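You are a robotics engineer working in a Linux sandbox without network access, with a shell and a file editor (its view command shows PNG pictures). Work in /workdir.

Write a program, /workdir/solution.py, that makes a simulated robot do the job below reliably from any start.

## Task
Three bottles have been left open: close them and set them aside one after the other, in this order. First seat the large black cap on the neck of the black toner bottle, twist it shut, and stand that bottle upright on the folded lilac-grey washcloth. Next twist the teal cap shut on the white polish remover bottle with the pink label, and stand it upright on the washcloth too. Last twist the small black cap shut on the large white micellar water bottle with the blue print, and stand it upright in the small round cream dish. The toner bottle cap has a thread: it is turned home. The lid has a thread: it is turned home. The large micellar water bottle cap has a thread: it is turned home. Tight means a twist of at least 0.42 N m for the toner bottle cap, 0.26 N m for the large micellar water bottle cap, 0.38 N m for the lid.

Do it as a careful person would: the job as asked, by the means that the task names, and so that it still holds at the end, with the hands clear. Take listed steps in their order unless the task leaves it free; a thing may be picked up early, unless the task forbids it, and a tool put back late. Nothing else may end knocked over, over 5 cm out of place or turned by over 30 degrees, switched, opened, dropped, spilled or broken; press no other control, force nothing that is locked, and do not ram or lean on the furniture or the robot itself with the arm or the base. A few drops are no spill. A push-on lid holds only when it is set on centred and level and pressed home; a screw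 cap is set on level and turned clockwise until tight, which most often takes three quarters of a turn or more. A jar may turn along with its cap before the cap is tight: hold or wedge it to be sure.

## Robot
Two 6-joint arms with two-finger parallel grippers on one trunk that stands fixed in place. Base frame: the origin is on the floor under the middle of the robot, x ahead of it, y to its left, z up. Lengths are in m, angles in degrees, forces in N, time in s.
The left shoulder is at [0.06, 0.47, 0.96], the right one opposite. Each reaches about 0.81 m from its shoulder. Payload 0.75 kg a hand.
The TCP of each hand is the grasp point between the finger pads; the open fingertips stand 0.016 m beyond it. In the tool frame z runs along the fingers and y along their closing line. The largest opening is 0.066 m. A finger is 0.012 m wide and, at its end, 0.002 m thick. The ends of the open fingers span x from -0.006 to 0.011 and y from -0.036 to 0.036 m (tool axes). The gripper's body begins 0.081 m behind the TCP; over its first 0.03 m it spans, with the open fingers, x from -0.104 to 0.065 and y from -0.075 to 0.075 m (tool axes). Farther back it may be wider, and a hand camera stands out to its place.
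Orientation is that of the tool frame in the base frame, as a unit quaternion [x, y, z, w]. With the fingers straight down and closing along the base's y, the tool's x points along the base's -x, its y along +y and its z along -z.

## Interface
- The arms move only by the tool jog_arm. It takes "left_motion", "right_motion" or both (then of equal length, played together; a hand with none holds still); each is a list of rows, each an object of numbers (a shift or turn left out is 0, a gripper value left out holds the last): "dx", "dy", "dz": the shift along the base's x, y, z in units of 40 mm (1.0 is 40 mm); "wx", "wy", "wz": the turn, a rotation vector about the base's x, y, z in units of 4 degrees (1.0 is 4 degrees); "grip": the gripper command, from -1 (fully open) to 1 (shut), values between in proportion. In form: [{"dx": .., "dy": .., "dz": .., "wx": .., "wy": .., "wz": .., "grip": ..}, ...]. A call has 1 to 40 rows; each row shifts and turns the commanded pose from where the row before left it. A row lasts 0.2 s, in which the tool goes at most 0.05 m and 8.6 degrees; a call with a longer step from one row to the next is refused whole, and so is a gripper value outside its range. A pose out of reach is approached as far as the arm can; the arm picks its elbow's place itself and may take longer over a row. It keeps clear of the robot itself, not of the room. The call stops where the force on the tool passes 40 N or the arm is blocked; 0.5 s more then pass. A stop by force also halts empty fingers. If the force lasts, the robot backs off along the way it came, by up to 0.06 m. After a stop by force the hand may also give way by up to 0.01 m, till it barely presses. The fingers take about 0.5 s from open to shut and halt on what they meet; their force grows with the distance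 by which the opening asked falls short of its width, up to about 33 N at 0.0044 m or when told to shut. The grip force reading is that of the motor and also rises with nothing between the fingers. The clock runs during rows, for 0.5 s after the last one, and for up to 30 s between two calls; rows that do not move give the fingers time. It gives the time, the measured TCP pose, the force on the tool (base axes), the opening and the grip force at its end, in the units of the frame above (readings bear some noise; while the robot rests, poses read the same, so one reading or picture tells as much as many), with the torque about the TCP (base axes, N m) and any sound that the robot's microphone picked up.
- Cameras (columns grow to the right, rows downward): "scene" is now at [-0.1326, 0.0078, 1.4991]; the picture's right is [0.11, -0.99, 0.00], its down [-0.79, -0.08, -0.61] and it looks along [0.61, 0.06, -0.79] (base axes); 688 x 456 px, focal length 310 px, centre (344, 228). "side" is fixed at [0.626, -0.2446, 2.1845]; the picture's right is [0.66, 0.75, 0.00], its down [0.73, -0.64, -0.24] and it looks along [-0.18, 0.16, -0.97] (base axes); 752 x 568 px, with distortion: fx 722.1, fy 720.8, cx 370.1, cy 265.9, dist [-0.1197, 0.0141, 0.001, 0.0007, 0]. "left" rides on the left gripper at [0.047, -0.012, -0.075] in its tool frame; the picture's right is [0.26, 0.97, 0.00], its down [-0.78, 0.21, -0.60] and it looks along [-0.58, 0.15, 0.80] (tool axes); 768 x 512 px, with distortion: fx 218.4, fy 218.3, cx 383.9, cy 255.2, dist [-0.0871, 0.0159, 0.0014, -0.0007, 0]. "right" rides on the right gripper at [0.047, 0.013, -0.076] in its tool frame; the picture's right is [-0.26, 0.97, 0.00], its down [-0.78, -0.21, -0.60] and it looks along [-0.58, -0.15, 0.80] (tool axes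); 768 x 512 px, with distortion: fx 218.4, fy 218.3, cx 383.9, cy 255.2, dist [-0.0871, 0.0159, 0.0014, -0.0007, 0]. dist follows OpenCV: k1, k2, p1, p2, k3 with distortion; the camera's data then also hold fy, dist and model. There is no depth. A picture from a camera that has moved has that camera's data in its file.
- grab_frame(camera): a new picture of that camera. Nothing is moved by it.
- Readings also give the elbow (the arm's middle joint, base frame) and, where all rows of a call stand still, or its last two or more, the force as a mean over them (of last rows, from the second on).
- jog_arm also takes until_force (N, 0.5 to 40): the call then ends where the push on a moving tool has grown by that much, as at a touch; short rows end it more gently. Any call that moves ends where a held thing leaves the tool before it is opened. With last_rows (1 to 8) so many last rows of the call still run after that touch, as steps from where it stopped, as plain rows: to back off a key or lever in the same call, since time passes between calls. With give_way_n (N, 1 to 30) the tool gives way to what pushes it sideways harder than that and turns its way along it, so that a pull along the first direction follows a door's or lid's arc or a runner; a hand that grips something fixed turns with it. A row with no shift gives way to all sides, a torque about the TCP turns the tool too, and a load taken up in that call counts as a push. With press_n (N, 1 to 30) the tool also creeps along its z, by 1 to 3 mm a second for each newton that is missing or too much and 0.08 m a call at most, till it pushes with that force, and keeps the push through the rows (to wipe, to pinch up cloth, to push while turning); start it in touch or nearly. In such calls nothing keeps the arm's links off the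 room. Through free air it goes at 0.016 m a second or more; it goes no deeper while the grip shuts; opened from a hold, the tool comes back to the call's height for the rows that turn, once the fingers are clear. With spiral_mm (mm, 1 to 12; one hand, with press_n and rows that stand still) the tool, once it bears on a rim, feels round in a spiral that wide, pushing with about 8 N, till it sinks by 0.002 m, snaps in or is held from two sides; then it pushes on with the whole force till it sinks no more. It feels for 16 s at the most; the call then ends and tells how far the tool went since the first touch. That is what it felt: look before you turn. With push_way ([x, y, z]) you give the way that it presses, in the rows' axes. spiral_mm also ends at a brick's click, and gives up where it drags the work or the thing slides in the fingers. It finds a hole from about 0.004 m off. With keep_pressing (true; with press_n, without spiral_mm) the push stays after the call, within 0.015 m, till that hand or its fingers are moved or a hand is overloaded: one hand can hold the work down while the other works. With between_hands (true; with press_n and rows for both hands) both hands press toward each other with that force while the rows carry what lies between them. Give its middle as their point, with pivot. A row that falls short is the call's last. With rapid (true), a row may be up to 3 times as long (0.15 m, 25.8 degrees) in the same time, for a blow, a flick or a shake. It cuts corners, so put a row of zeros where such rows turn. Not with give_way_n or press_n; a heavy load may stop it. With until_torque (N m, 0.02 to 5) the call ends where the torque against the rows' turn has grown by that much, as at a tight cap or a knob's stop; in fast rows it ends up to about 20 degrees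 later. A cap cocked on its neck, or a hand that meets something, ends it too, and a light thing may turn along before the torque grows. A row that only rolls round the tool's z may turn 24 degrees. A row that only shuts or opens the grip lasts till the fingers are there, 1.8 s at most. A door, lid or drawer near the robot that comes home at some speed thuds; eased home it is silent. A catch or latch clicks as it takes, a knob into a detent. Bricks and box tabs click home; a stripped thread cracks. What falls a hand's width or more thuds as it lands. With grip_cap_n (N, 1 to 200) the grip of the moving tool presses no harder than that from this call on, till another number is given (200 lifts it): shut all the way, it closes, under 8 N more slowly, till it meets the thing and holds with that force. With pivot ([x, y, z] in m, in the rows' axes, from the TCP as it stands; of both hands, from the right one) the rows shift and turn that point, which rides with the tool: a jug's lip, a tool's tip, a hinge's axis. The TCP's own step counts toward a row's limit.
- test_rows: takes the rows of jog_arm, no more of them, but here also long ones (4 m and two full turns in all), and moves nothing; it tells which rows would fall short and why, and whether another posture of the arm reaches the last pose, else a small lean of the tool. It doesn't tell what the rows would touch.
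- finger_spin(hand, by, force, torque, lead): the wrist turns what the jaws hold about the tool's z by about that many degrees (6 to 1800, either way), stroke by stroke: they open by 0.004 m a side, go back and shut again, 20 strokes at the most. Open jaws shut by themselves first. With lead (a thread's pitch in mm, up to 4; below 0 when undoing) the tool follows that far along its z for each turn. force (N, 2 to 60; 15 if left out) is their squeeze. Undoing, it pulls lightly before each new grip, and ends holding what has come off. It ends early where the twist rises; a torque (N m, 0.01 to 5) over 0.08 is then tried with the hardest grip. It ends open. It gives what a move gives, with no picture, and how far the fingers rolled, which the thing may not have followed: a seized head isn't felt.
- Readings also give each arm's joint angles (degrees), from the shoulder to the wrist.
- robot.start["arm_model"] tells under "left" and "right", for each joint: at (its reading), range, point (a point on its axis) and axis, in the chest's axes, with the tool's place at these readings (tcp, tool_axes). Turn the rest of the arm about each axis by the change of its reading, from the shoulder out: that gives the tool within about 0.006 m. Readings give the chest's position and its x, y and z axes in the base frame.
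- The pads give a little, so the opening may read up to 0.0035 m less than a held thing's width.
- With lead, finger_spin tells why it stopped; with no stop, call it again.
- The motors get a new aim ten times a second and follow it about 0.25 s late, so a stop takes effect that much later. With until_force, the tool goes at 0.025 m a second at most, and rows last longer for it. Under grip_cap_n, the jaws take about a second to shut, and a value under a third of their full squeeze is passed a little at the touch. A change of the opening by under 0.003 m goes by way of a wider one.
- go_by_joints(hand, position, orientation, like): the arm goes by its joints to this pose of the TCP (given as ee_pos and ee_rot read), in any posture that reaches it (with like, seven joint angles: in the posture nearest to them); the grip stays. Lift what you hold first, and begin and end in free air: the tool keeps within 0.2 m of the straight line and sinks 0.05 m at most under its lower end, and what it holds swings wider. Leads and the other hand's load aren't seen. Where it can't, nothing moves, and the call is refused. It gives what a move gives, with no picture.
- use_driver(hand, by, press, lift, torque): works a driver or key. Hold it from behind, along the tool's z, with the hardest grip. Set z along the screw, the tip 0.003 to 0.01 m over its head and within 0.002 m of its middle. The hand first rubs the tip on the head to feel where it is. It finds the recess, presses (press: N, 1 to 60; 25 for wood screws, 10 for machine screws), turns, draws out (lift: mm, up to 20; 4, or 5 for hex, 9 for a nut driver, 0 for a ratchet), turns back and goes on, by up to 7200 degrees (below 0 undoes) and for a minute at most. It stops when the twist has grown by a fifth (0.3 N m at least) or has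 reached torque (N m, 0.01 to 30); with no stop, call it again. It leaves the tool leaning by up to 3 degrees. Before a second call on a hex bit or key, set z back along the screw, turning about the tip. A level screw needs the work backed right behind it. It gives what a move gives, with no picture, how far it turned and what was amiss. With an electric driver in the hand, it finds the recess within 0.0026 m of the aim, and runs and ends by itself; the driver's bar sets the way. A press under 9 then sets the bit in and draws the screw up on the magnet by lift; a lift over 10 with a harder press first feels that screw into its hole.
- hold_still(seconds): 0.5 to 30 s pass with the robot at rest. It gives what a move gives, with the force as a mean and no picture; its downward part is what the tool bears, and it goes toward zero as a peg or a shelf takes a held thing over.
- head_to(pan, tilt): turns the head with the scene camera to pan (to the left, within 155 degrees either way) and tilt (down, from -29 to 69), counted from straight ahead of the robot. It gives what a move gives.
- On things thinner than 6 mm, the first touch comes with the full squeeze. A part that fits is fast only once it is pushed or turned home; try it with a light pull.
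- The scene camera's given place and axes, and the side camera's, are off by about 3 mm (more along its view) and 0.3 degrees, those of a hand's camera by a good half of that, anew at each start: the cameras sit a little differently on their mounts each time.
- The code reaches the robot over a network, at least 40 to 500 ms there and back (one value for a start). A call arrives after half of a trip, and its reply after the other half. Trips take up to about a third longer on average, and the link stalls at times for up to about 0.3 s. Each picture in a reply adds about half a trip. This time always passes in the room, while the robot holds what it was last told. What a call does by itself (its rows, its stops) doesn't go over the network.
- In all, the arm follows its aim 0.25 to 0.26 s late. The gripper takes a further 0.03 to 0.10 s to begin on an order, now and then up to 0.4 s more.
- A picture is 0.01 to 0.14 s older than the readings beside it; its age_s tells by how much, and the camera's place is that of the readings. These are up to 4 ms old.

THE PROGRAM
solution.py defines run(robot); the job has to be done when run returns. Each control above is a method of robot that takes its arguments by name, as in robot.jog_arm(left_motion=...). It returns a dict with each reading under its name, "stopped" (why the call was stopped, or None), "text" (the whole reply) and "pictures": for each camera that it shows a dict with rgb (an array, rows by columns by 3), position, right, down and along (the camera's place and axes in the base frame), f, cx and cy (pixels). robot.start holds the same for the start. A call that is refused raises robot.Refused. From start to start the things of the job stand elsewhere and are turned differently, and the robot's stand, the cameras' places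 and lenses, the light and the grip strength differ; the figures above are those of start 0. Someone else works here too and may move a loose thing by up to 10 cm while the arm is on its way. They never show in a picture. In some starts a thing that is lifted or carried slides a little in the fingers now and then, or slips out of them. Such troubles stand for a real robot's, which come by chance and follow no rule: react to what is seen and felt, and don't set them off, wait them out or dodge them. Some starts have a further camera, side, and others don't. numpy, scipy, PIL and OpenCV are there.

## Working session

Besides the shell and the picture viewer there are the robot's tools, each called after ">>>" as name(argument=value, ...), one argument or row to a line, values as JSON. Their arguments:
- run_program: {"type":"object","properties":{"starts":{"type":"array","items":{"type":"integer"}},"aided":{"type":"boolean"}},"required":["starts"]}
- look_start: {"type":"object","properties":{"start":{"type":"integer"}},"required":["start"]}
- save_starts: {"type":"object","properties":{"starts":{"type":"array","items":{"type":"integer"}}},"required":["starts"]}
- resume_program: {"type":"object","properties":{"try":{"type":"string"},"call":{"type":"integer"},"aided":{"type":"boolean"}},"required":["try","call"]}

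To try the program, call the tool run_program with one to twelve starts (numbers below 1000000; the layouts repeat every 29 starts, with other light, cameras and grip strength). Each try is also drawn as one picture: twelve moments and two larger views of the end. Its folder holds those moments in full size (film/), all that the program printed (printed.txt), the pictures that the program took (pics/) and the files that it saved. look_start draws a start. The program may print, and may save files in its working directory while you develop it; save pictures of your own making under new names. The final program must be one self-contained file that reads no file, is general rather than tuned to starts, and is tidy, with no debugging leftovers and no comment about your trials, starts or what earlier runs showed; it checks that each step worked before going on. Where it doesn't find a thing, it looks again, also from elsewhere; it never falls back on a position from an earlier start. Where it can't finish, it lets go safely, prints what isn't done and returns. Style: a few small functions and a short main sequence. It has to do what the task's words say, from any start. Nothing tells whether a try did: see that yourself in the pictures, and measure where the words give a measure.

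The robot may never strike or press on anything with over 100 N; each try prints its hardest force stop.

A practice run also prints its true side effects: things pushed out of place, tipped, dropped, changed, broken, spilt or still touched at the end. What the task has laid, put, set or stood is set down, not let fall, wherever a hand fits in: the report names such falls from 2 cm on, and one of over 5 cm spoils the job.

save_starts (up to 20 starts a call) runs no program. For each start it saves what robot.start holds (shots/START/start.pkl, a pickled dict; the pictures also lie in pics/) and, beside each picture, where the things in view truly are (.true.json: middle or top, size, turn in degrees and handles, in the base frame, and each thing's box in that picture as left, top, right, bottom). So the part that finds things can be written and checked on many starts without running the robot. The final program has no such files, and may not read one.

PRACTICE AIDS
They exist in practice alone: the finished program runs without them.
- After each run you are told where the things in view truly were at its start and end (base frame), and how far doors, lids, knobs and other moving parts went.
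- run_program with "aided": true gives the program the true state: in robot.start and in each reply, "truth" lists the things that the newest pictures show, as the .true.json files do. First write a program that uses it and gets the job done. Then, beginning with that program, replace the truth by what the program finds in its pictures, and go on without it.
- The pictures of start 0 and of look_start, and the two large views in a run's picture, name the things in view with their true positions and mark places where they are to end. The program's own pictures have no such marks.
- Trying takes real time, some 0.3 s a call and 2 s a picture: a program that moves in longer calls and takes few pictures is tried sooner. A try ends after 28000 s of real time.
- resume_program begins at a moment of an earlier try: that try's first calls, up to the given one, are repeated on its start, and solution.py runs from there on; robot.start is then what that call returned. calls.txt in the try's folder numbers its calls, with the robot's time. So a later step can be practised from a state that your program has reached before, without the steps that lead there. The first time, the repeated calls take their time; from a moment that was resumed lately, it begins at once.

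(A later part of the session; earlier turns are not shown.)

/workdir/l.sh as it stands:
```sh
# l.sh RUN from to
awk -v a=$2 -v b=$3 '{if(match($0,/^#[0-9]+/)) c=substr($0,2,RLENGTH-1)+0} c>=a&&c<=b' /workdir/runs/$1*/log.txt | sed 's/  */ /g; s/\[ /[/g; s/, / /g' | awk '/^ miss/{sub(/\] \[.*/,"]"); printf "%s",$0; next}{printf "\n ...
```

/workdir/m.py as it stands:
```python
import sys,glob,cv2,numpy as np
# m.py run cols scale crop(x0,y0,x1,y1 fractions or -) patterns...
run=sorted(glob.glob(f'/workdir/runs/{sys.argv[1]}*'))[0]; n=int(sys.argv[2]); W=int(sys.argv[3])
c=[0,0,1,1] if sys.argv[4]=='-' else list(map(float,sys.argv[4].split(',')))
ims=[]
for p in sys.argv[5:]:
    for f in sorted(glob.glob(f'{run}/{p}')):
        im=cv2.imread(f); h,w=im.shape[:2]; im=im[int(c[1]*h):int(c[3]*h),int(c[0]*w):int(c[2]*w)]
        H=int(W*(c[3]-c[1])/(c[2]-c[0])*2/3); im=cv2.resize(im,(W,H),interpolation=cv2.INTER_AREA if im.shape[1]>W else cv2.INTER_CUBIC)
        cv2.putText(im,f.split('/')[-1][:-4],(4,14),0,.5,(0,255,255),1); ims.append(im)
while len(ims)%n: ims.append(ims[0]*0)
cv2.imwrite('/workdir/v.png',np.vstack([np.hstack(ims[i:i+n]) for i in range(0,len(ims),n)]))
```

>>> run_program(
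  starts=[2,3,4,6],
  aided=true,
)

```text
start 2: the program ran to its end; ended at 828 s after 561 calls; force stops 0; side effects: none; picture: runs/021_start2/film.png
truly, at the start (base frame, m): toner bottle middle [0.332, -0.162, 0.898], turned -173.0 degrees; washcloth middle [0.554, 0.141, 0.825], its own corners [[0.618, 0.286, 0.823], [0.403, 0.107, 0.823], [0.405, 0.1, 0.829], [0.62, 0.28, 0.829]], 53% lying open; polish remover bottle middle [0.432, -0.186, 0.886], turned -140.0 degrees; large micellar water bottle middle [0.483, -0.322, 0.887], turned -123.0 degrees; trinket dish middle [0.385, -0.015, 0.837], turned 132.0 degrees; large micellar water bottle cap middle [0.361, -0.106, 0.829], turned -135.0 degrees; toner bottle cap middle [0.269, -0.113, 0.84], turned -135.0 degrees; lid middle [0.311, -0.071, 0.829], turned -135.0 degrees; latch bolt middle [0.574, -0.585, 0.977], slid to -0.0 (shut 0.0, open 0.013); door knob middle [0.534, -0.626, 0.977], turned to -0.0 degrees (shut 0.0, open 50.0)
truly, at the end (base frame, m): toner bottle middle [0.61, 0.189, 0.906], turned -136.0 degrees; washcloth middle [0.554, 0.141, 0.825], its own corners [[0.618, 0.286, 0.823], [0.404, 0.107, 0.823], [0.406, 0.101, 0.829], [0.62, 0.28, 0.829]], 52% lying open; polish remover bottle middle [0.547, 0.132, 0.895], turned -102.0 degrees; large micellar water bottle middle [0.386, -0.017, 0.892], turned -87.0 degrees; trinket dish middle [0.386, -0.015, 0.837], turned 132.0 degrees; toner bottle cap middle [0.609, 0.189, 0.99], turned 133.0 degrees; lid middle [0.547, 0.133, 0.956], turned -168.0 degrees; large micellar water bottle cap middle [0.386, -0.017, 0.954], turned 98.0 degrees; door knob middle [0.534, -0.626, 0.977], turned to -0.0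 degrees (shut 0.0, open 50.0); fitness watch middle [0.657, 0.835, 0.829], turned -75.0 degrees
truly, parts that move: latch bolt slides from 0 (shut) to 13 (open) mm: -0 at the start, -0 to -0 on the way, -0 at the end; door knob turns from 0 (shut) to 50 (open) degrees: -0 at the start, -0 to -0 on the way, -0 at the end; cold tap turns from 0 (shut) to 120 (open) degrees: 0 at the start, 0 to 0 on the way, 0 at the end; hot tap turns from 0 (shut) to 120 (open) degrees: 0 at the start, 0 to 0 on the way, 0 at the end; floss box lid turns from 0 (shut) to 110 (open) degrees: -0 at the start, -0 to -0 on the way, -0 at the end
Trouble: the large black cap has slipped
Trouble: the large black cap did not screw home
Trouble: the right hand is at the end of its reach
Trouble: the right hand does not hold the micellar water bottle
Trouble: the left hand is at the end of its reach

start 3: the program ran to its end; ended at 558 s after 373 calls; force stops 0; side effects: none; picture: runs/021_start3/film.png
truly, at the start (base frame, m): toner bottle middle [0.351, -0.132, 0.898], turned -162.0 degrees; washcloth middle [0.589, 0.177, 0.825], its own corners [[0.654, 0.322, 0.823], [0.438, 0.142, 0.823], [0.441, 0.136, 0.829], [0.656, 0.316, 0.829]], 53% lying open; polish remover bottle middle [0.485, -0.14, 0.886], turned -108.0 degrees; large micellar water bottle middle [0.527, -0.291, 0.887], turned -171.0 degrees; trinket dish middle [0.435, 0.022, 0.837], turned -84.0 degrees; lid middle [0.346, -0.035, 0.829], turned -135.0 degrees; toner bottle cap middle [0.304, -0.078, 0.84], turned -135.0 degrees; large micellar water bottle cap middle [0.396, -0.071, 0.829], turned -135.0 degrees; door knob middle [0.57, -0.591, 0.977], turned to -0.0 degrees (shut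 0.0, open 50.0)
truly, at the end (base frame, m): toner bottle middle [0.654, 0.227, 0.906], turned -125.0 degrees; washcloth middle [0.591, 0.177, 0.825], its own corners [[0.656, 0.321, 0.823], [0.44, 0.143, 0.823], [0.442, 0.137, 0.829], [0.658, 0.315, 0.829]], 52% lying open; polish remover bottle middle [0.588, 0.171, 0.895], turned -65.0 degrees; large micellar water bottle middle [0.418, 0.05, 0.892], turned -123.0 degrees; trinket dish middle [0.413, 0.052, 0.837], turned -68.0 degrees; toner bottle cap middle [0.654, 0.228, 0.99], turned 133.0 degrees; lid middle [0.588, 0.171, 0.956], turned -158.0 degrees; door knob middle [0.57, -0.591, 0.977], turned to -0.0 degrees (shut 0.0, open 50.0); large micellar water bottle cap middle [0.418, 0.05, 0.954], turned 135.0 degrees
truly, parts that move: door knob turns from 0 (shut) to 50 (open) degrees: -0 at the start, -0 to -0 on the way, -0 at the end; cold tap turns from 0 (shut) to 120 (open) degrees: 0 at the start, 0 to 0 on the way, 0 at the end; hot tap turns from 0 (shut) to 120 (open) degrees: 0 at the start, 0 to 0 on the way, 0 at the end; floss box lid turns from 0 (shut) to 110 (open) degrees: -0 at the start, -0 to -0 on the way, -0 at the end; bronzer compact lid turns from 0 (shut) to 110 (open) degrees: -0 at the start, -0 to -0 on the way, -0 at the end

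start 4: the program ran to its end; ended at 961 s after 564 calls; force stops 0; side effects: micellar tipped; micellar on the floor; micellar/cap on the floor; ring dish broken; micellar was dropped, not set down; micellar/cap was dropped, not set down; picture: runs/021_start4/film.png
truly, at the start (base frame, m): toner bottle middle [0.317, -0.163, 0.898], turned 54.0 degrees; washcloth middle [0.554, 0.141, 0.825], its own corners [[0.618, 0.286, 0.823], [0.403, 0.107, 0.823], [0.405, 0.1, 0.829], [0.62, 0.28, 0.829]], 53% lying open; polish remover bottle middle [0.461, -0.198, 0.886], turned 0.0 degrees; large micellar water bottle middle [0.501, -0.285, 0.887], turned -134.0 degrees; trinket dish middle [0.388, -0.001, 0.837], turned 81.0 degrees; lid middle [0.311, -0.071, 0.829], turned -135.0 degrees; toner bottle cap middle [0.269, -0.113, 0.84], turned -135.0 degrees; large micellar water bottle cap middle [0.361, -0.106, 0.829], turned -135.0 degrees; door knob middle [0.534, -0.626, 0.977], turned to -0.0 degrees (shut 0.0, open 50.0)
truly, at the end (base frame, m): toner bottle middle [0.614, 0.192, 0.906], turned 86.0 degrees; washcloth middle [0.554, 0.141, 0.825], its own corners [[0.619, 0.286, 0.823], [0.403, 0.107, 0.823], [0.406, 0.101, 0.829], [0.621, 0.28, 0.829]], 52% lying open; polish remover bottle middle [0.548, 0.136, 0.895], turned 6.0 degrees; large micellar water bottle middle [0.336, -0.077, 0.027], turned 140.0 degrees; trinket dish middle [1.576, -9.433, -59.997], turned 76.0 degrees; toner bottle cap middle [0.614, 0.193, 0.99], turned 124.0 degrees; lid middle [0.547, 0.136, 0.956], turned -62.0 degrees; door knob middle [0.534, -0.626, 0.977], turned to -0.0 degrees (shut 0.0, open 50.0); fitness watch middle [0.657,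 0.835, 0.829], turned -75.0 degrees
truly, parts that move: door knob turns from 0 (shut) to 50 (open) degrees: -0 at the start, -0 to -0 on the way, -0 at the end; cold tap turns from 0 (shut) to 120 (open) degrees: 0 at the start, 0 to 0 on the way, 0 at the end; hot tap turns from 0 (shut) to 120 (open) degrees: 0 at the start, 0 to 0 on the way, 0 at the end; floss box lid turns from 0 (shut) to 110 (open) degrees: -0 at the start, -0 to -0 on the way, -0 at the end; bronzer compact lid turns from 0 (shut) to 110 (open) degrees: -0 at the start, -0 to -0 on the way, -0 at the end
Trouble: not found: dish, micellar water bottle
Trouble: not found: dish, micellar water bottle
Trouble: not found: dish, micellar water bottle
Trouble: not found: dish, micellar water bottle
Trouble: not found: dish, micellar water bottle
Trouble: not found: dish, micellar water bottle
Trouble: not found: dish, micellar water bottle
Trouble: not found: dish, micellar water bottle
Trouble: not found: dish, micellar water bottle
Trouble: not found: dish, micellar water bottle
Trouble: not found: dish, micellar water bottle
Not done: micellar water bottle

start 6: the program ran to its end; ended at 818 s after 537 calls; force stops 1, the hardest at 49 N; side effects: none; picture: runs/021_start6/film.png
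truly, at the start (base frame, m): toner bottle middle [0.372, -0.168, 0.898], turned 67.0 degrees; washcloth middle [0.589, 0.177, 0.825], its own corners [[0.654, 0.322, 0.823], [0.438, 0.142, 0.823], [0.441, 0.136, 0.829], [0.656, 0.316, 0.829]], 53% lying open; polish remover bottle middle [0.506, -0.206, 0.886], turned -23.0 degrees; large micellar water bottle middle [0.542, -0.317, 0.887], turned -107.0 degrees; trinket dish middle [0.458, -0.018, 0.837], turned 37.0 degrees; toner bottle cap middle [0.304, -0.078, 0.84], turned -135.0 degrees; lid middle [0.346, -0.035, 0.829], turned -135.0 degrees; large micellar water bottle cap middle [0.396, -0.071, 0.829], turned -135.0 degrees
truly, at the end (base frame, m): toner bottle middle [0.654, 0.225, 0.906], turned 103.0 degrees; washcloth middle [0.59, 0.176, 0.825], its own corners [[0.654, 0.322, 0.823], [0.439, 0.142, 0.823], [0.442, 0.136, 0.829], [0.656, 0.315, 0.829]], 53% lying open; polish remover bottle middle [0.597, 0.168, 0.895], turned 26.0 degrees; large micellar water bottle middle [0.446, -0.001, 0.892], turned -64.0 degrees; trinket dish middle [0.441, 0.004, 0.837], turned 45.0 degrees; toner bottle cap middle [0.654, 0.227, 0.99], turned 141.0 degrees; lid middle [0.598, 0.168, 0.956], turned -148.0 degrees; door knob middle [0.57, -0.591, 0.977], turned to -0.0 degrees (shut 0.0, open 50.0); large micellar water bottle cap middle [0.446, -0.001, 0.954], turned 118.0 degrees
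truly, parts that move: door knob turns from 0 (shut) to 50 (open) degrees: -0 at the start, -0 to -0 on the way, -0 at the end; cold tap turns from 0 (shut) to 120 (open) degrees: 0 at the start, 0 to 0 on the way, 0 at the end; hot tap turns from 0 (shut) to 120 (open) degrees: 0 at the start, 0 to 0 on the way, 0 at the end; floss box lid turns from 0 (shut) to 110 (open) degrees: -0 at the start, -0 to -0 on the way, -0 at the end; bronzer compact lid turns from 0 (shut) to 110 (open) degrees: -0 at the start, -0 to -0 on the way, -0 at the end
Trouble: the right hand does not hold the polish remover bottle
Trouble: the teal cap has slipped
Trouble: stopped in row 2 (right hand): the force on the tool passed its limit at 49 N (the readings are from after the stop); the commanded pose is now the measured one
Trouble: the teal cap has slipped
Trouble: something is in the way of the right hand
```

```bash
cd /workdir; cat > t.sh <<'EOF'
# troubles and disturbances of a run
for f in /workdir/runs/$1*/log.txt; do echo == $f; grep 'MOVED\|^!!\|heard\|STOP\|HELD.*False\|left the\|out of reach' $f | awk '/^!!/{if($3==l)next; l=$3}1' | sed 's/  */ /g; s/ p \[.* q \[[^]]*\]//' | cut -c1-${2:-170} | head -${3:-25}; done
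EOF
sh t.sh 021
```

```text
== /workdir/runs/021_start2/log.txt
 HELD large black cap False 0.42 [-3.9 -0.4 37.8] [ 0.032 0.03 -0.999] foot [ 0.3252 -0.1633 0.9928] err[-9. -1.5 -5.3] yaw -39 tilt 1 z[0.998, 1.039]
!! seat #53 the large black cap has slipped
!! tighten #135 the large black cap did not screw home
#215 352s R40 press_n=4 until_torque=0.15 stopped in row 31 (right hand): the torque grew by the amount asked; the commanded pose is now the measured one STOP stopped in 
#291 453s R4g right hand out of reach, approached as far as the arm can: row 1 (row 1: the arm can't take that pose from this posture; short by 0.0 m and 3.0 degrees)
!! let_go #291 the right hand is at the end of its reach
#348 536s R40 press_n=4 until_torque=0.15 stopped in row 33 (right hand): the torque grew by the amount asked; the commanded pose is now the measured one STOP stopped in 
!! carry #415 the right hand does not hold the micellar water bottle
#418 MOVED large micellar water bottle [0.482, -0.321, 0.918] (#417) [0.482, -0.321, 0.887] 0
#503 748s R12 press_n=4 push_way=[0, 0, -1] spiral_mm=4 the right tool went since the first touch: [-0.0017, -0.0036, -0.0101] stopped in row 12 (right hand): it sank and
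#506 760s R40 press_n=4 until_torque=0.15 stopped in row 33 (right hand): the torque grew by the amount asked; the commanded pose is now the measured one STOP stopped in 
#542 804s L4g left hand out of reach, approached as far as the arm can: row 1 (row 1: the arm can't take that pose from this posture; short by 0.0 m and 3.0 degrees)
!! let_go #542 the left hand is at the end of its reach
== /workdir/runs/021_start3/log.txt
#82 135s R40 press_n=4 until_torque=0.15 stopped in row 32 (right hand): the torque grew by the amount asked; the commanded pose is now the measured one STOP stopped in r
#204 315s R40 press_n=4 until_torque=0.15 stopped in row 32 (right hand): the torque grew by the amount asked; the commanded pose is now the measured one STOP stopped in 
#325 484s R12 press_n=4 push_way=[0, 0, -1] spiral_mm=4 the right tool went since the first touch: [0.0013, 0.0016, -0.0103] stopped in row 12 (right hand): it sank and b
#328 494s R40 press_n=4 until_torque=0.15 stopped in row 31 (right hand): the torque grew by the amount asked; the commanded pose is now the measured one STOP stopped in 
== /workdir/runs/021_start4/log.txt
#98 151s R40 press_n=4 until_torque=0.15 stopped in row 31 (right hand): the torque grew by the amount asked; the commanded pose is now the measured one STOP stopped in r
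#237 352s R12 press_n=4 push_way=[0, 0, -1] spiral_mm=4 the right tool went since the first touch: [-0.0019, -0.0005, -0.0117] stopped in row 12 (right hand): it sank and
#240 364s R40 press_n=4 until_torque=0.15 stopped in row 31 (right hand): the torque grew by the amount asked; the commanded pose is now the measured one STOP stopped in 
#366 537s R40 press_n=4 until_torque=0.15 stopped in row 31 (right hand): the torque grew by the amount asked; the commanded pose is now the measured one STOP stopped in 
#396 MOVED large micellar water bottle [0.359, 0.036, 0.893] (#395) [0.284, 0.127, 0.09] 84
#396 MOVED trinket dish [0.364, 0.034, 0.838] (#395) [1.576, -9.433, -59.997] 81
#396 575s L4 heard: crash
#397 MOVED large micellar water bottle [0.284, 0.127, 0.09] (#396) [0.336, -0.077, 0.027] 90
#397 576s L3 heard: thud
!! survey #412 not found: dish, micellar water bottle
!! survey #427 not found: dish, micellar water bottle
!! survey #442 not found: dish, micellar water bottle
!! survey #457 not found: dish, micellar water bottle
!! survey #472 not found: dish, micellar water bottle
!! survey #487 not found: dish, micellar water bottle
!! survey #502 not found: dish, micellar water bottle
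!! survey #517 not found: dish, micellar water bottle
!! survey #532 not found: dish, micellar water bottle
!! survey #547 not found: dish, micellar water bottle
!! survey #562 not found: dish, micellar water bottle
== /workdir/runs/021_start6/log.txt
#53 93s R40 press_n=4 until_torque=0.15 stopped in row 32 (right hand): the torque grew by the amount asked; the commanded pose is now the measured one STOP stopped in ro
!! carry #121 the right hand does not hold the polish remover bottle
 HELD teal cap False 0.17 [-0.4 1.7 17.3] [ 0.006 -0.004 -1. ] foot [ 0.3762 -0.1641 0.9793] err[ 1.3 -1.1 -0.7] yaw 99 tilt 3 z[0.979, 0.999]
 HELD teal cap False 0.12 [-0.4 1.7 17.3] [ 0.006 -0.004 -1. ] foot [ 0.3959 -0.1388 0.9688] err[ 0.9 -1.8 -1.2] yaw 99 tilt 3 z[0.97, 0.989]
!! seat #197 the teal cap has slipped
#219 334s R2 stopped in row 2 (right hand): the force on the tool passed its limit at 49 N (the readings are from after the stop); the commanded pose is now the measured 
!! let_go #219 stopped in row 2 (right hand): the force on the tool passed its limit at 49 N (the readings are from after the stop); the commanded pose is now the measure
 HELD teal cap False 0.28 [-0.4 1.4 19.4] [-0. -0.005 -1. ] foot [ 0.3753 -0.1612 0.9747] err[ 0.3 -0.1 -1.3] yaw 88 tilt 2 z[0.975, 0.994]
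 HELD teal cap False 0.33 [-0.4 1.4 19.4] [-0. -0.005 -1. ] foot [ 0.3992 -0.1374 0.9694] err[ 0.1 -0.4 -1.6] yaw 88 tilt 2 z[0.97, 0.99]
!! seat #275 the teal cap has slipped
!! take #315 something is in the way of the right hand
#368 559s R12 press_n=4 push_way=[0, 0, -1] spiral_mm=4 the right tool went since the first touch: [-0.0034, -0.0023, -0.0116] stopped in row 12 (right hand): it sank and
#371 569s R40 press_n=4 until_torque=0.15 stopped in row 32 (right hand): the torque grew by the amount asked; the commanded pose is now the measured one STOP stopped in 
#490 742s R12 press_n=4 push_way=[0, 0, -1] spiral_mm=4 the right tool went since the first touch: [0.0041, 0.0007, -0.0106] stopped in row 12 (right hand): it sank and b
#493 757s R40 press_n=4 until_torque=0.15 stopped in row 31 (right hand): the torque grew by the amount asked; the commanded pose is now the measured one STOP stopped in 
```

```bash
cd /workdir && sed -i "s/| awk '\/^!!/| grep -v 'torque grew' | awk '\/^!!/" t.sh; sh l.sh 021_start4 372 397 190; sh l.sh 021_start3 340 366 190 | grep -v LOOK
```

```text
#372 544s R4 p [0.3628 -0.1792 1.0475] F [-0.7 -0.1 -9.6] T [0.25 -0.3 -0.05] o 0.0658 0.0 q [-0.8 89.1 90.3] miss [2.3 0.5 9.3]
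<< let_go #372 | sma [0.3633 -0.1828 0.9439] err[1.1 -0.9 2.9] yaw 120 tilt 1 z[0.94 0.959]
<< close #372 | mic [0.3637 -0.1833 0.82 ] err[1.6 -1.9 -0. ] yaw -112 tilt 1 z[0.82 0.955] | sma [0.3633 -0.1828 0.9439] err[1.1 -0.9 2.9] yaw 120 tilt 1 z[0.94 0.959]
>> stand #372 micellar water bottle
#373 547s R13 p [0.2487 -0.3467 1.1075] F [8.5 6.7 6.7] T [0.15 -0.42 -0.04] o 0.0658 0.0 q [0.3 98.0 0.3] miss [-2.6 1.5 8.8]
>> carry #373 micellar water bottle
>> route #373 micellar water bottle
<< route #373 [[0.3637 -0.1833 0.88 ] [0.378 -0.0929 0.88 ] [0.3924 -0.0025 0.88 ]] | mic [0.3637 -0.1833 0.82 ] err[1.6 -1.9 -0. ] yaw -112 tilt 1 z[0.82 0.955]
#374 549s L6 p [0.3696 -0.179 0.9282] F [2.6 -1.7 -12.5] T [-0.27 -0.23 -0.02] o 0.0518 31.6 q [0.3 -13.7 -2.2] miss [0.4 0.8 -17.1]
#375 LOOK scene shift [0. -0. 0.] [0. 0. -0.] ton=0.75 pol=0.70
 HELD micellar water bottle True 0.83 [74.7 1.4 14.3] [-0.984 -0.01 -0.176] foot [0.3648 -0.1801 0.863 ] err[2.4 -3.1 0. ] yaw -111 tilt 2 z[0.862 0.999]
#377 552s L2 p [0.3698 -0.183 0.9432] F [0.6 -0.1 -10.8] T [-0.24 -0.16 -0.01] o 0.0518 32.1 q [-1.6 -13.1 0.1] miss [0.8 -0.7 -2. ]
#378 LOOK scene shift [0. -0. 0.1] [0. 0. -0.] ton=0.75 pol=0.68
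 HELD micellar water bottle True 0.84 [74.7 1.6 14.2] [-0.985 -0.01 -0.174] foot [0.3647 -0.1856 0.8781] err[2.4 -2.3 0.1] yaw -112 tilt 1 z[0.878 1.013]
#380 555s L8 p [0.384 -0.0919 0.9535] F [8.8 -17.8 -9.8] T [0.26 0.23 0.07] o 0.0518 32.0 q [-0.2 -25.1 -1.4] miss [1.7 -0.7 8.1]
#381 LOOK scene shift [-0. -0. 0.1] [0. 0. 0.] dis=0.87 ton=0.76 pol=0.70
 HELD micellar water bottle True 0.88 [74.6 1.8 14.1] [-0.985 -0.012 -0.171] foot [0.3807 -0.0944 0.8882] err[3.7 -2.4 0.2] yaw -107 tilt 1 z[0.888 1.022]
#383 558s L8 p [0.3953 -0.0003 0.9591] F [8.6 -13.0 -9.9] T [0.27 0.19 0.01] o 0.0518 32.0 q [0.4 -33.7 -1.6] miss [0.3 0.2 13.5]
#384 LOOK scene shift [0. -0. 0.] [0. 0. -0.] dis=0.62 ton=0.75 pol=0.65
 HELD micellar water bottle True 0.83 [74.7 1.7 14.1] [-0.986 -0.008 -0.165] foot [0.3929 -0.0028 0.8935] err[5.1 -1.5 -0.5] yaw -101 tilt 1 z[0.893 1.028]
<< carry #385 | mic [0.3929 -0.0028 0.8935] err[5.1 -2.5 -0.5] yaw -101 tilt 1 z[0.893 1.028]
#386 LOOK scene shift [0. -0. 0.] [0. 0. -0.] dis=0.61 ton=0.74 pol=0.61
>> set_down #386 micellar water bottle
#387 562s L8 p [0.3948 0.0044 0.9144] F [-5.7 9.1 4.5] T [0.32 0.16 -0.07] o 0.0518 31.8 q [-0.1 -41.8 -1.4] miss [0.1 3.9 16.1]
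#388 564s L3 p [0.3965 0.0011 0.8982] F [-5.5 9.9 4.8] T [0.34 0.16 -0.07] o 0.0518 31.8 q [0.2 -41.8 -1.2] miss [1.9 0.4 0. ]
#389 564s L1 p [0.3957 0.0004 0.8976] F [3.5 -4.0 -10.8] T [-0.33 -0.18 0.05] o 0.0518 32.1 q [0.0 -41.7 -1.2] miss [1.1 -0.3 -0.6]
#390 565s L1 p [0.395 0.0001 0.8971] F [5.3 -8.7 -12.7] T [-0.29 -0.17 0.1] o 0.0518 32.0 q [-0.3 -41.5 -1.2] miss [0.4 -0.7 -1.1]
#391 566s L1 p [0.3946 0.0007 0.8966] F [8.9 -10.0 -14.4] T [-0.24 -0.09 0.07] o 0.0518 32.0 q [-0.3 -41.4 -1.2] miss [0. -0.1 -1.6]
#392 569s L12 press_n=4 push_way=[0 0 -1] p [0.3946 -0.0 0.8908] F [-4.7 8.8 9.3] T [0.37 0.24 -0.08] o 0.0518 32.1 q [0.0 -46.3 -1.6]
>> let_go #392 micellar water bottle
#393 570s L2 p [0.3983 -0.0042 0.8895] F [-5.9 11.0 16.0] T [0.26 0.24 -0.08] o 0.0518 31.5 q [0.4 -51.0 -1.6] miss [3.4 -3.8 -1.1]
#394 572s L4g p [0.3967 -0.0026 0.8735] F [-0.2 1.8 5.8] T [0.11 0.04 -0.07] o 0.0658 0.1 q [0.4 -50.8 -1.7]
#395 574s L4 p [0.3627 0.0434 0.8556] F [7.0 -9.1 -2.3] T [0.26 0.08 0.07] o 0.0658 0.1 q [-0.2 -53.6 -1.8] miss [1.2 -3.3 -18. ]
#396 MOVED large micellar water bottle [0.359 0.036 0.893] (#395) [0.284 0.127 0.09] 84
#396 MOVED trinket dish [0.364 0.034 0.838] (#395) [1.576 -9.433 -59.997] 81
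#396 575s L4 p [0.3581 0.051 0.9115] F [6.8 -9.2 -10.3] T [-0.23 -0.17 -0.08] o 0.0658 0.1 q [0.3 -44.4 -1.6] heard: crash miss [-3.5 4.4 -13.1]
#397 MOVED large micellar water bottle [0.284 0.127 0.09] (#396) [0.336 -0.077 0.027] 90
#397 576s L3 p [0.3261 0.0979 0.922] F [7.2 -9.0 -8.8] T [0.29 0.16 0.07] o 0.0658 0.0 q [0.2 -51.0 -1.2] heard: thud miss [-1.8 4.3 -2.8]
<< let_go #397 | mic [0.3936 -0.0036 0.8251] err[57.6 73.4 865.1] yaw 140 tilt 90 z[-0.01 0.064]
<< set_down #397 | mic [0.3936 -0.0036 0.8251] err[57.6 73.4 865.1] yaw 140 tilt 90 z[-0.01 0.064]
<< stand #397 | mic [0.3936 -0.0036 0.8251] err[57.6 73.4 865.1] yaw 140 tilt 90 z[-0.01 0.064]
>> free_hands #397


 HELD micellar water bottle True 0.81 [74.1 -0.2 13.9] [-0.987 0.006 -0.158] foot [0.4213 -0.1444 0.8807] err[5.1 3.9 -1.3] yaw -150 tilt 1 z[0.882 1.017]
#342 513s L8 p [0.4117 -0.0754 0.9573] F [10.5 -16.6 -8.8] T [0.41 0.21 -0.06] o 0.052 32.6 q [-0.5 -26.8 -3.1] miss [0.3 -1.1 6.4]
 HELD micellar water bottle True 0.86 [73.9 -0. 13.8] [-0.987 0.01 -0.158] foot [0.4281 -0.0596 0.8866] err[3.2 4.1 -0.5] yaw -146 tilt 1 z[0.886 1.021]
#345 516s L8 p [0.4238 0.0099 0.9619] F [9.8 -14.4 -9.4] T [0.34 0.31 0.06] o 0.052 32.8 q [0.0 -34.9 -2.6] miss [0.6 0.4 10.7]
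 HELD micellar water bottle True 0.74 [73.8 0.1 13.8] [-0.988 0.018 -0.15 ] foot [0.4381 0.0268 0.8909] err[2.9 4.6 -0.2] yaw -139 tilt 1 z[0.891 1.026]
<< carry #347 | mic [0.4381 0.0268 0.8909] err[2.9 4.6 -0.2] yaw -139 tilt 1 z[0.891 1.026]
>> set_down #348 micellar water bottle
#349 520s L8 p [0.4218 0.0106 0.9169] F [-6.2 8.7 4.9] T [0.37 0.22 -0.06] o 0.052 32.7 q [0.5 -43.0 -3.1] miss [-0.3 1.2 13.5]
#350 521s L2 p [0.4212 0.009 0.9049] F [-7.1 9.0 4.5] T [0.37 0.25 -0.05] o 0.052 32.9 q [-0.1 -43.0 -2.6] miss [-0.8 -0.5 1.7]
#351 522s L1 p [0.4229 0.01 0.9045] F [-7.4 9.1 2.4] T [-0.29 -0.26 -0.06] o 0.052 32.9 q [-0.3 -43.1 -2.5] miss [0.9 0.5 1.3]
#352 523s L1 p [0.4231 0.0101 0.9009] F [-1.4 2.6 -12.2] T [-0.28 -0.26 -0.07] o 0.052 33.0 q [0.4 -41.9 -3.1] miss [1. 0.5 -2.3]
#353 524s L1 p [0.422 0.0089 0.9024] F [8.2 -12.2 -11.0] T [0.3 0.28 0.05] o 0.052 33.1 q [-0.1 -42.2 -2.6] miss [-0. -0.7 -0.8]
#354 527s L12 press_n=4 push_way=[0 0 -1] p [0.4218 0.0082 0.8961] F [-7.6 8.8 10.4] T [0.49 0.36 0.06] o 0.052 32.4 q [-0.3 -47.5 -2.5]
>> let_go #354 micellar water bottle
#355 528s L2 p [0.4236 0.0045 0.8946] F [-8.5 10.5 17.0] T [0.43 0.29 0.08] o 0.052 33.1 q [-0.5 -53.3 -2.5] miss [2.4 -3.1 -1.2]
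#356 530s L4g p [0.4238 0.0071 0.877] F [-2.1 2.0 5.6] T [0.07 0.05 0.0] o 0.066 0.1 q [-0.1 -52.6 -2.7]
#357 531s L4 p [0.3886 0.0509 0.8617] F [9.6 -11.5 -1.4] T [0.31 0.06 -0.02] o 0.066 0.3 q [0.1 -54.0 -2.5] miss [2.7 -2.4 -15.4]
#358 533s L4 p [0.3839 0.0594 0.9135] F [6.2 -10.0 -11.0] T [-0.28 -0.15 0.07] o 0.066 0.1 q [-0.6 -45.0 -1.9] miss [-3.3 5.4 -17. ]
#359 534s L3 p [0.3458 0.1047 0.9284] F [8.0 -8.1 -6.9] T [0.36 0.2 -0.1] o 0.066 0.1 q [0.2 -52.0 -2.5] miss [-1.2 3. -2.6]
<< let_go #359 | mic [0.4399 0.0249 0.8251] err[21.9 -25.1 0.1] yaw -123 tilt 0 z[0.825 0.959]
<< set_down #359 | mic [0.4399 0.0249 0.8251] err[21.9 -25.1 0.1] yaw -123 tilt 0 z[0.825 0.959]
<< stand #359 | mic [0.4399 0.0249 0.8251] err[21.9 -25.1 0.1] yaw -123 tilt 0 z[0.825 0.959]
>> free_hands #359
#360 537s L10 p [0.5039 0.4551 1.0117] F [-10.5 -0.6 -1.0] T [0.0 -0.38 -0.02] o 0.066 0.0 q [-1.1 -32.6 -2.8] miss [-2.4 3.3 -6.6]
#361 538s R1 p [0.2484 -0.3597 1.0984] F [1.0 -0.1 7.6] T [-0.17 0.41 0.03] o 0.066 0.1 q [-2.1 99.3 -0.5] miss [-1.7 -1.4 0.4]
<< free_hands #361 
>> survey #361
#363 541s R9 p [0.3804 -0.0605 1.0642] F [-17.1 -22.8 -12.2] T [0.07 -0.02 -0.01] o 0.066 0.0 q [-2.6 105.2 -9.7] miss [0.6 -0.1 -5.1]
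#365 542s R3 p [0.4604 -0.135 1.0639] F [-0.2 -0.6 -7.0] T [-0.21 0.42 -0.04] o 0.066 0.1 q [-2.8 105.4 -20.2] miss [1.8 0.8 -4.6]
```

```bash
cd /workdir && for s in 2 6; do grep -B2 -A7 'R12 press_n=4 push_way=\[0, 0, -1\] p' runs/021_start$s/log.txt | grep -v 'LOOK\|HELD\|miss\|^<<' | sed 's/ T \[[^]]*\]//; s/press_n=4 push_way=.0, 0, -1./PRESS/' | cut -c1-130 | grep -B2 -A3 '>> let_go' | head -28; done; sh l.sh 021_start2 286 294 190
```

```text
#75 118s R1 p [0.4246, -0.0799, 0.8658] F [-2.8, -2.9, -5.9] o 0.0372 33.1 q [0.7, 71.0, 90.3]
#76 120s R12 PRESS p [0.429, -0.0749, 0.8547] F [3.7, 2.3, 10.4] o 0.0372 32.9 q [0.8, 66.0, 90.3]
>> let_go #76 large black cap
#77 122s R2 p [0.4334, -0.0707, 0.8535] F [1.9, 1.3, 31.4] o 0.0374 33.0 q [0.8, 62.5, 90.3]
#78 123s R4g p [0.4355, -0.0683, 0.8411] F [12.9, 13.8, 15.8] o 0.0654 0.0 q [0.9, 60.3, 90.3]
#79 126s R10 p [0.4313, -0.0711, 1.0116] F [19.8, 21.8, 6.6] o 0.066 0.0 q [0.9, 91.5, 90.3]
--
#154 258s R25 p [0.4237, -0.0817, 0.8648] F [3.7, 2.8, 5.5] o 0.0372 33.3 q [0.5, 70.9, 90.8]
#155 262s R12 PRESS p [0.4243, -0.0817, 0.8527] F [-0.6, 1.1, 6.1] o 0.0372 33.3 q [0.5, 69.0, 90.7]
>> let_go #155 large black cap
#156 262s R2 p [0.4252, -0.0811, 0.8532] F [8.6, 8.5, 13.5] o 0.0372 33.0 q [0.4, 68.3, 91.0]
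#157 264s R4g p [0.4253, -0.0803, 0.8502] F [4.8, 4.0, 5.4] o 0.066 0.0 q [0.5, 67.2, 91.0]
#158 267s R10 p [0.4234, -0.0831, 1.0289] F [-2.8, -2.6, -8.5] o 0.066 0.0 q [0.7, 99.4, 90.7]
--
#288 448s R1 p [0.3365, -0.1782, 0.9134] F [10.4, 11.0, -1.8] o 0.0471 33.1 q [0.9, 63.2, -0.1]
#289 451s R12 PRESS p [0.3391, -0.1758, 0.9043] F [6.1, 6.1, 12.1] o 0.0471 32.7 q [1.0, 58.8, -0.2]
>> let_go #289 polish remover bottle
#290 452s R2 p [0.3453, -0.1699, 0.9033] F [6.1, 5.1, 26.3] o 0.0472 33.0 q [0.8, 54.6, -0.1]
#291 453s R4g p [0.3452, -0.1698, 0.9038] F [-2.5, -1.6, -1.5] o 0.0521 0.1 q [1.1, 54.6, -0.4] right hand out of reach, approache
!! let_go #291 the right hand is at the end of its reach
--
#457 677s R1 p [0.3809, -0.1775, 0.9271] F [3.9, 4.1, -7.1] o 0.0526 31.7 q [0.6, 67.9, -0.3]
#458 680s R12 PRESS p [0.3853, -0.1737, 0.9191] F [9.5, 7.5, 10.0] o 0.0526 32.0 q [0.7, 63.5, -0.2]
>> let_go #458 micellar water bottle
#459 681s R2 p [0.3888, -0.1703, 0.9189] F [2.5, 2.2, 26.3] o 0.0526 32.0 q [0.8, 60.1, -0.4]
#460 683s R4g p [0.3868, -0.1723, 0.9035] F [-4.0, -4.9, 1.1] o 0.0636 0.2 q [0.8, 59.3, -0.4]
#461 685s R7 p [0.3826, -0.1754, 1.0199] F [-0.5, 0.0, -8.2] o 0.0636 0.0 q [0.8, 87.2, -0.3]
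#159 233s R1 p [0.397, -0.138, 0.912] F [9.2, 8.4, -4.9] o 0.0455 33.2 q [-3.0, 72.3, -0.2]
#160 236s R12 PRESS p [0.3974, -0.1377, 0.9043] F [5.5, 6.3, 6.9] o 0.0455 32.5 q [-3.2, 69.2, 0.0]
>> let_go #160 polish remover bottle
#161 237s R2 p [0.3996, -0.1354, 0.9046] F [4.1, 5.1, 20.8] o 0.0457 32.6 q [-3.3, 66.6, 0.2]
#162 238s R4g p [0.3982, -0.1361, 0.8942] F [0.6, 2.1, 5.7] o 0.0655 0.0 q [-3.2, 65.8, 0.3]
#163 241s R8 p [0.3963, -0.1403, 1.02] F [-12.2, -12.0, -6.5] o 0.0655 0.0 q [-3.0, 92.8, 0.2]
--
#217 330s R1 p [0.4747, -0.154, 0.8446] F [14.0, 10.2, -3.6] o 0.0259 29.8 q [-2.7, 68.9, 90.1]
#218 332s R12 PRESS p [0.4791, -0.151, 0.8354] F [7.4, 6.8, 15.2] o 0.0259 30.0 q [-3.1, 64.2, 90.5]
>> let_go #218 teal cap
#219 334s R2 p [0.479, -0.1508, 0.8359] F [-5.2, -4.5, -0.2] o 0.0259 30.5 q [-3.3, 61.9, 90.7] stopped in row 2 (right hand): the
!! let_go #219 stopped in row 2 (right hand): the force on the tool passed its limit at 49 N (the readings are from after the stop
!! set_down #219 stopped in row 2 (right hand): the force on the tool passed its limit at 49 N (the readings are from after the st
--
#295 448s R1 p [0.474, -0.1569, 0.8425] F [17.2, 13.7, -3.8] o 0.0263 31.5 q [-2.9, 68.6, 90.5]
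#296 451s R12 PRESS p [0.4768, -0.1551, 0.8362] F [2.6, 2.8, 9.9] o 0.0263 31.5 q [-3.0, 65.3, 90.6]
>> let_go #296 teal cap
#297 452s R2 p [0.4803, -0.1526, 0.8355] F [0.6, 2.6, 24.7] o 0.0263 31.5 q [-3.0, 63.2, 90.7]
#298 454s R4g p [0.4878, -0.1472, 0.8383] F [5.1, 3.8, 14.0] o 0.0641 0.1 q [-3.0, 60.7, 90.6]
#299 457s R11 p [0.4853, -0.1523, 1.0097] F [0.7, 0.5, -6.4] o 0.0661 0.0 q [-3.2, 97.6, 90.7]
--
#443 665s R1 p [0.4047, -0.16, 0.9195] F [13.9, 13.4, -5.7] o 0.0527 32.7 q [-2.8, 71.9, 0.2]
#444 668s R12 PRESS p [0.4052, -0.1597, 0.9111] F [10.5, 11.2, 8.4] o 0.0527 32.7 q [-2.8, 68.5, 0.3]
>> let_go #444 micellar water bottle
#445 669s R2 p [0.4086, -0.1569, 0.911] F [4.5, 3.6, 19.2] o 0.0527 33.2 q [-2.9, 65.3, 0.4]
#446 670s R4g p [0.4071, -0.1584, 0.8999] F [-4.9, -5.0, 1.6] o 0.0637 0.1 q [-2.9, 64.5, 0.4]
#447 672s R7 p [0.4043, -0.1627, 1.0185] F [-11.1, -9.5, -4.8] o 0.0637 0.0 q [-3.0, 92.1, 0.6]

#286 446s R5 p [0.3377 -0.1776 0.9151] F [1.2 2.4 4.9] T [-0.3 0.18 0.08] o 0.0471 32.5 q [0.9 63.0 -0.2] miss [0.9 0.9 1.1]
#287 447s R1 p [0.3361 -0.1785 0.9126] F [-1.3 -2.9 0.6] T [0.32 -0.14 -0.02] o 0.0471 32.5 q [0.7 63.3 0.1] miss [-0.7 -0.1 -1.4]
#288 448s R1 p [0.3365 -0.1782 0.9134] F [10.4 11.0 -1.8] T [-0.29 0.17 0.05] o 0.0471 33.1 q [0.9 63.2 -0.1] miss [-0.3 0.3 -0.6]
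#289 451s R12 press_n=4 push_way=[0 0 -1] p [0.3391 -0.1758 0.9043] F [6.1 6.1 12.1] T [-0.38 0.37 0.03] o 0.0471 32.7 q [1.0 58.8 -0.2]
>> let_go #289 polish remover bottle
#290 452s R2 p [0.3453 -0.1699 0.9033] F [6.1 5.1 26.3] T [-0.45 0.35 0.0] o 0.0472 33.0 q [0.8 54.6 -0.1] miss [6.1 6. -1.4]
#291 453s R4g p [0.3452 -0.1698 0.9038] F [-2.5 -1.6 -1.5] T [0.07 -0.21 0.02] o 0.0521 0.1 q [1.1 54.6 -0.4] right hand out of reach approached as far as the arm can: row 1 (row 1: the arm 
!! let_go #291 the right hand is at the end of its reach
!! set_down #291 the right hand is at the end of its reach
!! bring #291 the right hand is at the end of its reach
!! close #291 the right hand is at the end of its reach
>> free_hands #291
#292 454s L1 p [0.5007 0.4682 1.0381] F [-9.9 -0.4 3.2] T [0.02 0.17 0.03] o 0.0657 0.0 q [0.4 -37.0 0.9] miss [0. 1.4 7.1]
>> let_go #292 polish remover bottle
#293 455s R2 p [0.3423 -0.1721 0.8912] F [8.8 9.3 0.7] T [-0.25 0.3 -0.02] o 0.0521 0.0 q [0.8 50.6 -0.1] miss [-2.9 -2.2 -12.7]
#294 457s R4g p [0.3416 -0.1724 0.8895] F [4.8 5.2 -1.8] T [-0.15 -0.02 0.04] o 0.066 0.1 q [0.9 50.3 -0.1]
```

```bash
cd /workdir && sh l.sh 021_start2 412 419 190;  sh l.sh 021_start6 117 125 190; sh l.sh 021_start2 46 53 190 | grep 'HELD\|LOOK';  sh l.sh 021_start2 120 135 190
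```

```text
#412 619s R2 p [0.4842 -0.3194 0.9111] F [1.2 0.8 -0.3] T [0.15 0.08 0.0] o 0.053 33.5 q [0.8 66.7 0.2] miss [0. 0. 0.1]
<< take #412 | mic [0.4777 -0.321 0.8201] err[-5.3 1. 0.1] yaw -123 tilt 0 z[0.82 0.954]
>> carry #412 micellar water bottle
>> route #412 micellar water bottle
<< route #412 [[0.4777 -0.321 0.86 ] [0.4164 -0.2548 0.86 ] [0.3551 -0.1886 0.86 ]] | mic [0.4777 -0.321 0.8201] err[-5.3 1. 0.1] yaw -123 tilt 0 z[0.82 0.954]
#413 620s R4 p [0.4835 -0.3198 0.9503] F [-1.1 0.2 -8.5] T [0.21 -0.25 0.01] o 0.0537 0.1 q [0.8 73.4 0.2] miss [-0.8 -0.6 -0.6]
#414 LOOK right shift [-0. 0. 0.] [0. 0. -0.] sma=0.95 [0.3 0.2 -0.4 -0.9 2.2 -1.8] [0. 1.5 0. ]
 HELD micellar water bottle True 0.57 [2.9 0.8 127.8] [0.005 0.004 -1. ] foot [0.4755 -0.3225 0.8231] err[-6. 0.7 3.1] yaw -123 tilt 0 z[0.82 0.954]
#415 623s R4 p [0.4856 -0.3182 0.987] F [-2.3 -1.4 -10.5] T [0.09 -0.35 0.02] o 0.0178 32.8 q [1.0 80.4 0.3] miss [-0.1 -0. -0.1]
!! carry #415 the right hand does not hold the micellar water bottle
!! bring #415 the right hand does not hold the micellar water bottle
!! close #415 the right hand does not hold the micellar water bottle
>> free_hands #415
#416 624s L1 p [0.501 0.469 1.0347] F [-11.6 1.3 -0.9] T [0.05 -0.41 -0.07] o 0.0655 0.0 q [0.9 -36.5 0.6] miss [0. 2.2 4.1]
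>> let_go #416 micellar water bottle
#417 625s R2 p [0.4857 -0.3174 0.9881] F [-6.4 -2.3 -6.9] T [-0.01 -0.38 -0.04] o 0.0178 32.9 q [1.1 80.3 0.3] miss [0.1 0.8 1.1]
#418 MOVED large micellar water bottle [0.482 -0.321 0.918] (#417) [0.482 -0.321 0.887] 0
#418 626s R4g p [0.4855 -0.3184 0.9886] F [-10.2 -3.1 -6.0] T [0.22 -0.32 0.04] o 0.0658 0.1 q [1.0 80.7 0.3]
#419 628s R3 p [0.4865 -0.3179 1.0388] F [-15.3 -5.8 -8.5] T [0.1 -0.3 -0.04] o 0.0658 0.0 q [0.7 89.8 0.4] miss [0.8 0.4 -0.5]
<< let_go #419 | mic [0.4755 -0.3225 0.8231] err[-7. -1.3 3.1] yaw -123 tilt 0 z[0.82 0.954]


#117 175s R10 p [0.5053 -0.2049 0.9029] F [2.3 2.4 5.3] T [-0.26 0.22 0.01] o 0.0661 0.1 q [-2.7 77.1 0.4] miss [0.1 -0.1 1.8]
#118 176s R1 p [0.5048 -0.2048 0.8997] F [0.2 -1.0 4.3] T [-0.08 0.36 -0.08] o 0.0661 0.0 q [-2.9 76.8 0.5] miss [-0.4 -0. -1.4]
#119 177s R4g p [0.5041 -0.2045 0.8982] F [2.0 0.0 5.9] T [-0.13 0.17 -0.01] o 0.0457 33.1 q [-3.0 76.7 0.7]
#120 178s R2 p [0.5035 -0.2046 0.8983] F [-7.0 -2.6 -3.4] T [0.03 -0.34 0.03] o 0.0457 33.1 q [-3.0 76.9 0.7] miss [-0.6 -0.1 0.1]
<< take #120 | pol [0.5044 -0.207 0.8199] err[-1.6 -1. -0.6] yaw -23 tilt 0 z[0.82 0.953]
>> carry #120 polish remover bottle
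>> route #120 polish remover bottle
<< route #120 [[0.5044 -0.207 0.86 ] [0.4505 -0.1733 0.86 ] [0.3965 -0.1396 0.86 ]] | pol [0.5044 -0.207 0.8199] err[-1.6 -1. -0.6] yaw -23 tilt 0 z[0.82 0.953]
#121 180s R4 p [0.5025 -0.2039 0.9434] F [1.8 1.6 -1.7] T [-0.02 0.03 0.0] o 0.0281 30.4 q [-2.7 83.2 0.8] miss [-1.2 0.8 5. ]
!! carry #121 the right hand does not hold the polish remover bottle
!! bring #121 the right hand does not hold the polish remover bottle
!! close #121 the right hand does not hold the polish remover bottle
>> free_hands #121
#122 181s L1 p [0.5047 0.473 1.0269] F [-3.9 1.6 5.3] T [0.05 0.38 -0.07] o 0.0659 0.0 q [0.1 -32.8 -1.3] miss [0.6 2.6 9.4]
>> let_go #122 polish remover bottle
#123 182s R2 p [0.5029 -0.2032 0.9439] F [17.7 11.8 8.2] T [-0.16 0.34 0.0] o 0.0272 30.3 q [-2.7 83.0 0.8] miss [0.4 0.7 0.5]
#124 184s R4g p [0.5026 -0.2031 0.9438] F [5.0 4.4 2.0] T [0.0 -0.25 -0.01] o 0.0661 0.0 q [-2.6 83.0 0.8]
#125 185s R5 p [0.5013 -0.2032 1.0363] F [-21.7 -13.2 -8.9] T [0.11 -0.17 0.01] o 0.0661 0.1 q [-3.0 103.2 0.9] miss [-1.3 -0.3 -1.9]
<< let_go #125 | pol [0.5044 -0.207 0.8199] err[2.4 -2. 0.4] yaw -19 tilt 0 z[0.82 0.953]

#48 LOOK right shift [0. 0.1 0. ] [0. 0. 0.] tea=0.87 sma=0.97 mic=0.86 pol=0.81 ton=0.74 [0.3 0.2 -0.5 -0.5 2.4 -1.8] [0. 2. 0.]
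#49 LOOK right shift [0.1 0.1 -0.1] [0. 0. -0.] tea=0.91 sma=1.00 mic=0.86 pol=0.72 ton=0.81 [0.3 0.2 -0.5 -0.5 2.4 -1.8] [0. 2. 0.]
 HELD large black cap True 0.54 [-3.9 -0.4 37.8] [0.032 0.03 -0.999] foot [0.301 -0.1846 0.9945] err[-9. -1.6 -4.5] yaw -39 tilt 0 z[0.999 1.039]
#53 LOOK right shift [-0.1 0.2 -0.4] [-0. 0. -0.] dis=0.95 sma=0.86 mic=0.89 pol=0.84 ton=0.69 [0.3 0.2 -0.5 -0.5 2.3 -1.7] [0. 2. 0.]
 HELD large black cap False 0.42 [-3.9 -0.4 37.8] [0.032 0.03 -0.999] foot [0.3252 -0.1633 0.9928] err[-9. -1.5 -5.3] yaw -39 tilt 1 z[0.998 1.039]

#120 181s L1 p [0.3214 -0.1658 0.9293] F [7.2 -14.7 -7.1] T [-0.35 -0.18 -0.06] o 0.066 0.0 q [0.1 -30.0 1.1] miss [0.4 0.1 -0.6]
#121 183s L4g p [0.3206 -0.1654 0.9285] F [5.2 -11.2 -0.2] T [0.31 0.08 -0.07] o 0.0412 33.3 q [0.9 -30.0 0.6]
#122 184s L2 p [0.3206 -0.1653 0.9284] F [4.0 -7.6 -0.4] T [0.38 0.1 -0.05] o 0.0412 32.9 q [1.1 -30.0 0.5] miss [-0. 0.1 -0.1]
<< take #122 | ton [0.3251 -0.1626 0.8199] err[-5.1 0.3 -0.1] yaw -174 tilt 0 z[0.82 0.976]
>> seat #122 toner bottle large black cap
#123 184s R1 p [0.3081 -0.1813 1.0314] F [1.8 1.9 5.5] T [-0.19 0.26 -0.02] o 0.0372 33.2 q [0.7 82.9 -168.3] miss [-0.7 -0.9 0.2]
#124 LOOK right shift [-0.1 0.2 0.1] [0.1 0. 0. ] tea=0.87 sma=0.90 mic=0.77 pol=0.80 ton=0.78 [0.4 0.3 -0.6 -0.6 2.3 -1.8] [-0.5 1.5 -0.5]
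#125 LOOK right shift [-0. -0.1 -0. ] [-0. 0. -0.] tea=0.93 sma=0.95 mic=0.77 pol=0.80 ton=0.75 [0.4 0.3 -0.6 -0.6 2.3 -1.8] [-0.5 1.5 -0.5]
 HELD large black cap True 0.56 [-1.1 -0.6 36.7] [-0.014 0.02 -1. ] foot [0.3029 -0.1852 0.9955] err[-8. 0.3 -2.5] yaw 174 tilt 0 z[0.998 1.038]
#126 187s R4 p [0.3291 -0.1596 1.0239] F [-11.0 -10.4 -7.1] T [0.32 -0.13 0.02] o 0.0372 32.9 q [0.4 84.2 -168.4] miss [-1. -1.2 -3.8]
#127 188s R1 p [0.3315 -0.1596 1.0283] F [-1.3 0.2 -8.7] T [0.13 -0.27 -0.04] o 0.0372 33.0 q [0.8 84.4 -168.7] miss [1.4 -1.1 0.5]
#128 189s R1 p [0.331 -0.1583 1.0304] F [13.0 13.7 4.7] T [-0.19 0.35 0.03] o 0.0372 32.9 q [0.5 84.0 -168.4] miss [0.9 0.1 2.5]
#129 190s R1 p [0.3301 -0.1586 1.0267] F [0.2 -1.1 2.6] T [0.1 -0.14 0.06] o 0.0372 32.6 q [0.5 84.3 -168.4] miss [-0. -0.2 -1.1]
#130 LOOK right shift [0.2 -0.2 -0.4] [-0. 0. -0.] dis=0.96 sma=0.85 mic=0.89 pol=0.79 ton=0.68 [0.3 0.4 -0.5 -0.6 2.3 -1.8] [-0.5 1.5 -0.5]
 HELD large black cap True 0.61 [-4.5 -0.6 36.8] [0.03 0.023 -0.999] foot [0.3223 -0.165 0.9902] err[-9.9 -1.9 -4.9] yaw 174 tilt 0 z[0.995 1.035]
#131 192s R2 p [0.3331 -0.1554 1.0158] F [1.3 2.4 6.5] T [-0.3 0.09 -0.06] o 0.0372 33.0 q [0.7 82.6 -168.4] miss [0.5 0.4 -0.5]
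#132 195s R12 press_n=4 push_way=[0 0 -1] p [0.3322 -0.1553 0.9891] F [1.2 1.1 12.8] T [-0.54 0.34 0.0] o 0.0372 33.6 q [0.8 77.7 -168.6]
#133 LOOK right shift [-0.3 -0. 0.1] [0. 0. -0.] dis=0.99 sma=0.72 mic=0.86 pol=0.81 ton=0.50 [0.3 0.3 -0.5 -0.5 2.3 -1.8] [-0.5 1.5 -0.5]
 HELD large black cap True 0.64 [-7.3 -0.5 37.4] [0.089 0.029 -0.996] foot [0.3217 -0.1633 0.952 ] err[-11.4 -2.6 -6.1] yaw 174 tilt 0 z[0.958 0.998]
<< seat #133 | ton [0.3248 -0.1626 0.8198] err[-6.2 -0.4 -0.2] yaw -174 tilt 0 z[0.82 0.976] | lar [0.3217 -0.1633 0.952 ] err[-11.4 -2.6 -6.1] yaw 174 tilt 0 z[0.958 0.998]
>> tighten #133 large black cap
#134 210s R40 press_n=4 until_torque=0.15 p [0.3315 -0.1559 0.9851] F [-2.6 -4.2 12.5] T [-0.4 0.33 0.13] o 0.0372 33.0 q [0.7 76.3 167.8]
#135 218s R40 p [0.3322 -0.1558 0.9851] F [-5.0 -5.4 9.8] T [-0.01 0.15 -0.15] o 0.0372 33.3 q [0.8 75.7 -167.2]
!! tighten #135 the large black cap did not screw home
!! close #135 the large black cap did not screw home
>> free_hands #135
```

```bash
cd /workdir && python3 m.py 021_start2 3 500 .3,.3,.7,.7 'fit_048*' 'fit_053*' 'fit_133*'; cp v.png v1.png; ls runs/021_start6/fit_19* runs/021_start6/fit_2[67]*;  python3 m.py 021_start6 3 500 .35,.35,.65,.65 'fit_197*' 'fit_275*' 'fit_367*'; python3 -c "
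import cv2,numpy as np
cv2.imwrite('v.png',np.vstack([cv2.imread('v1.png'),cv2.imread('v.png')]))"
```

```text
runs/021_start6/fit_193_right.jpg
runs/021_start6/fit_194_right.jpg
runs/021_start6/fit_197_right.jpg
runs/021_start6/fit_260_left.jpg
runs/021_start6/fit_269_right.jpg
runs/021_start6/fit_270_right.jpg
runs/021_start6/fit_275_right.jpg
```

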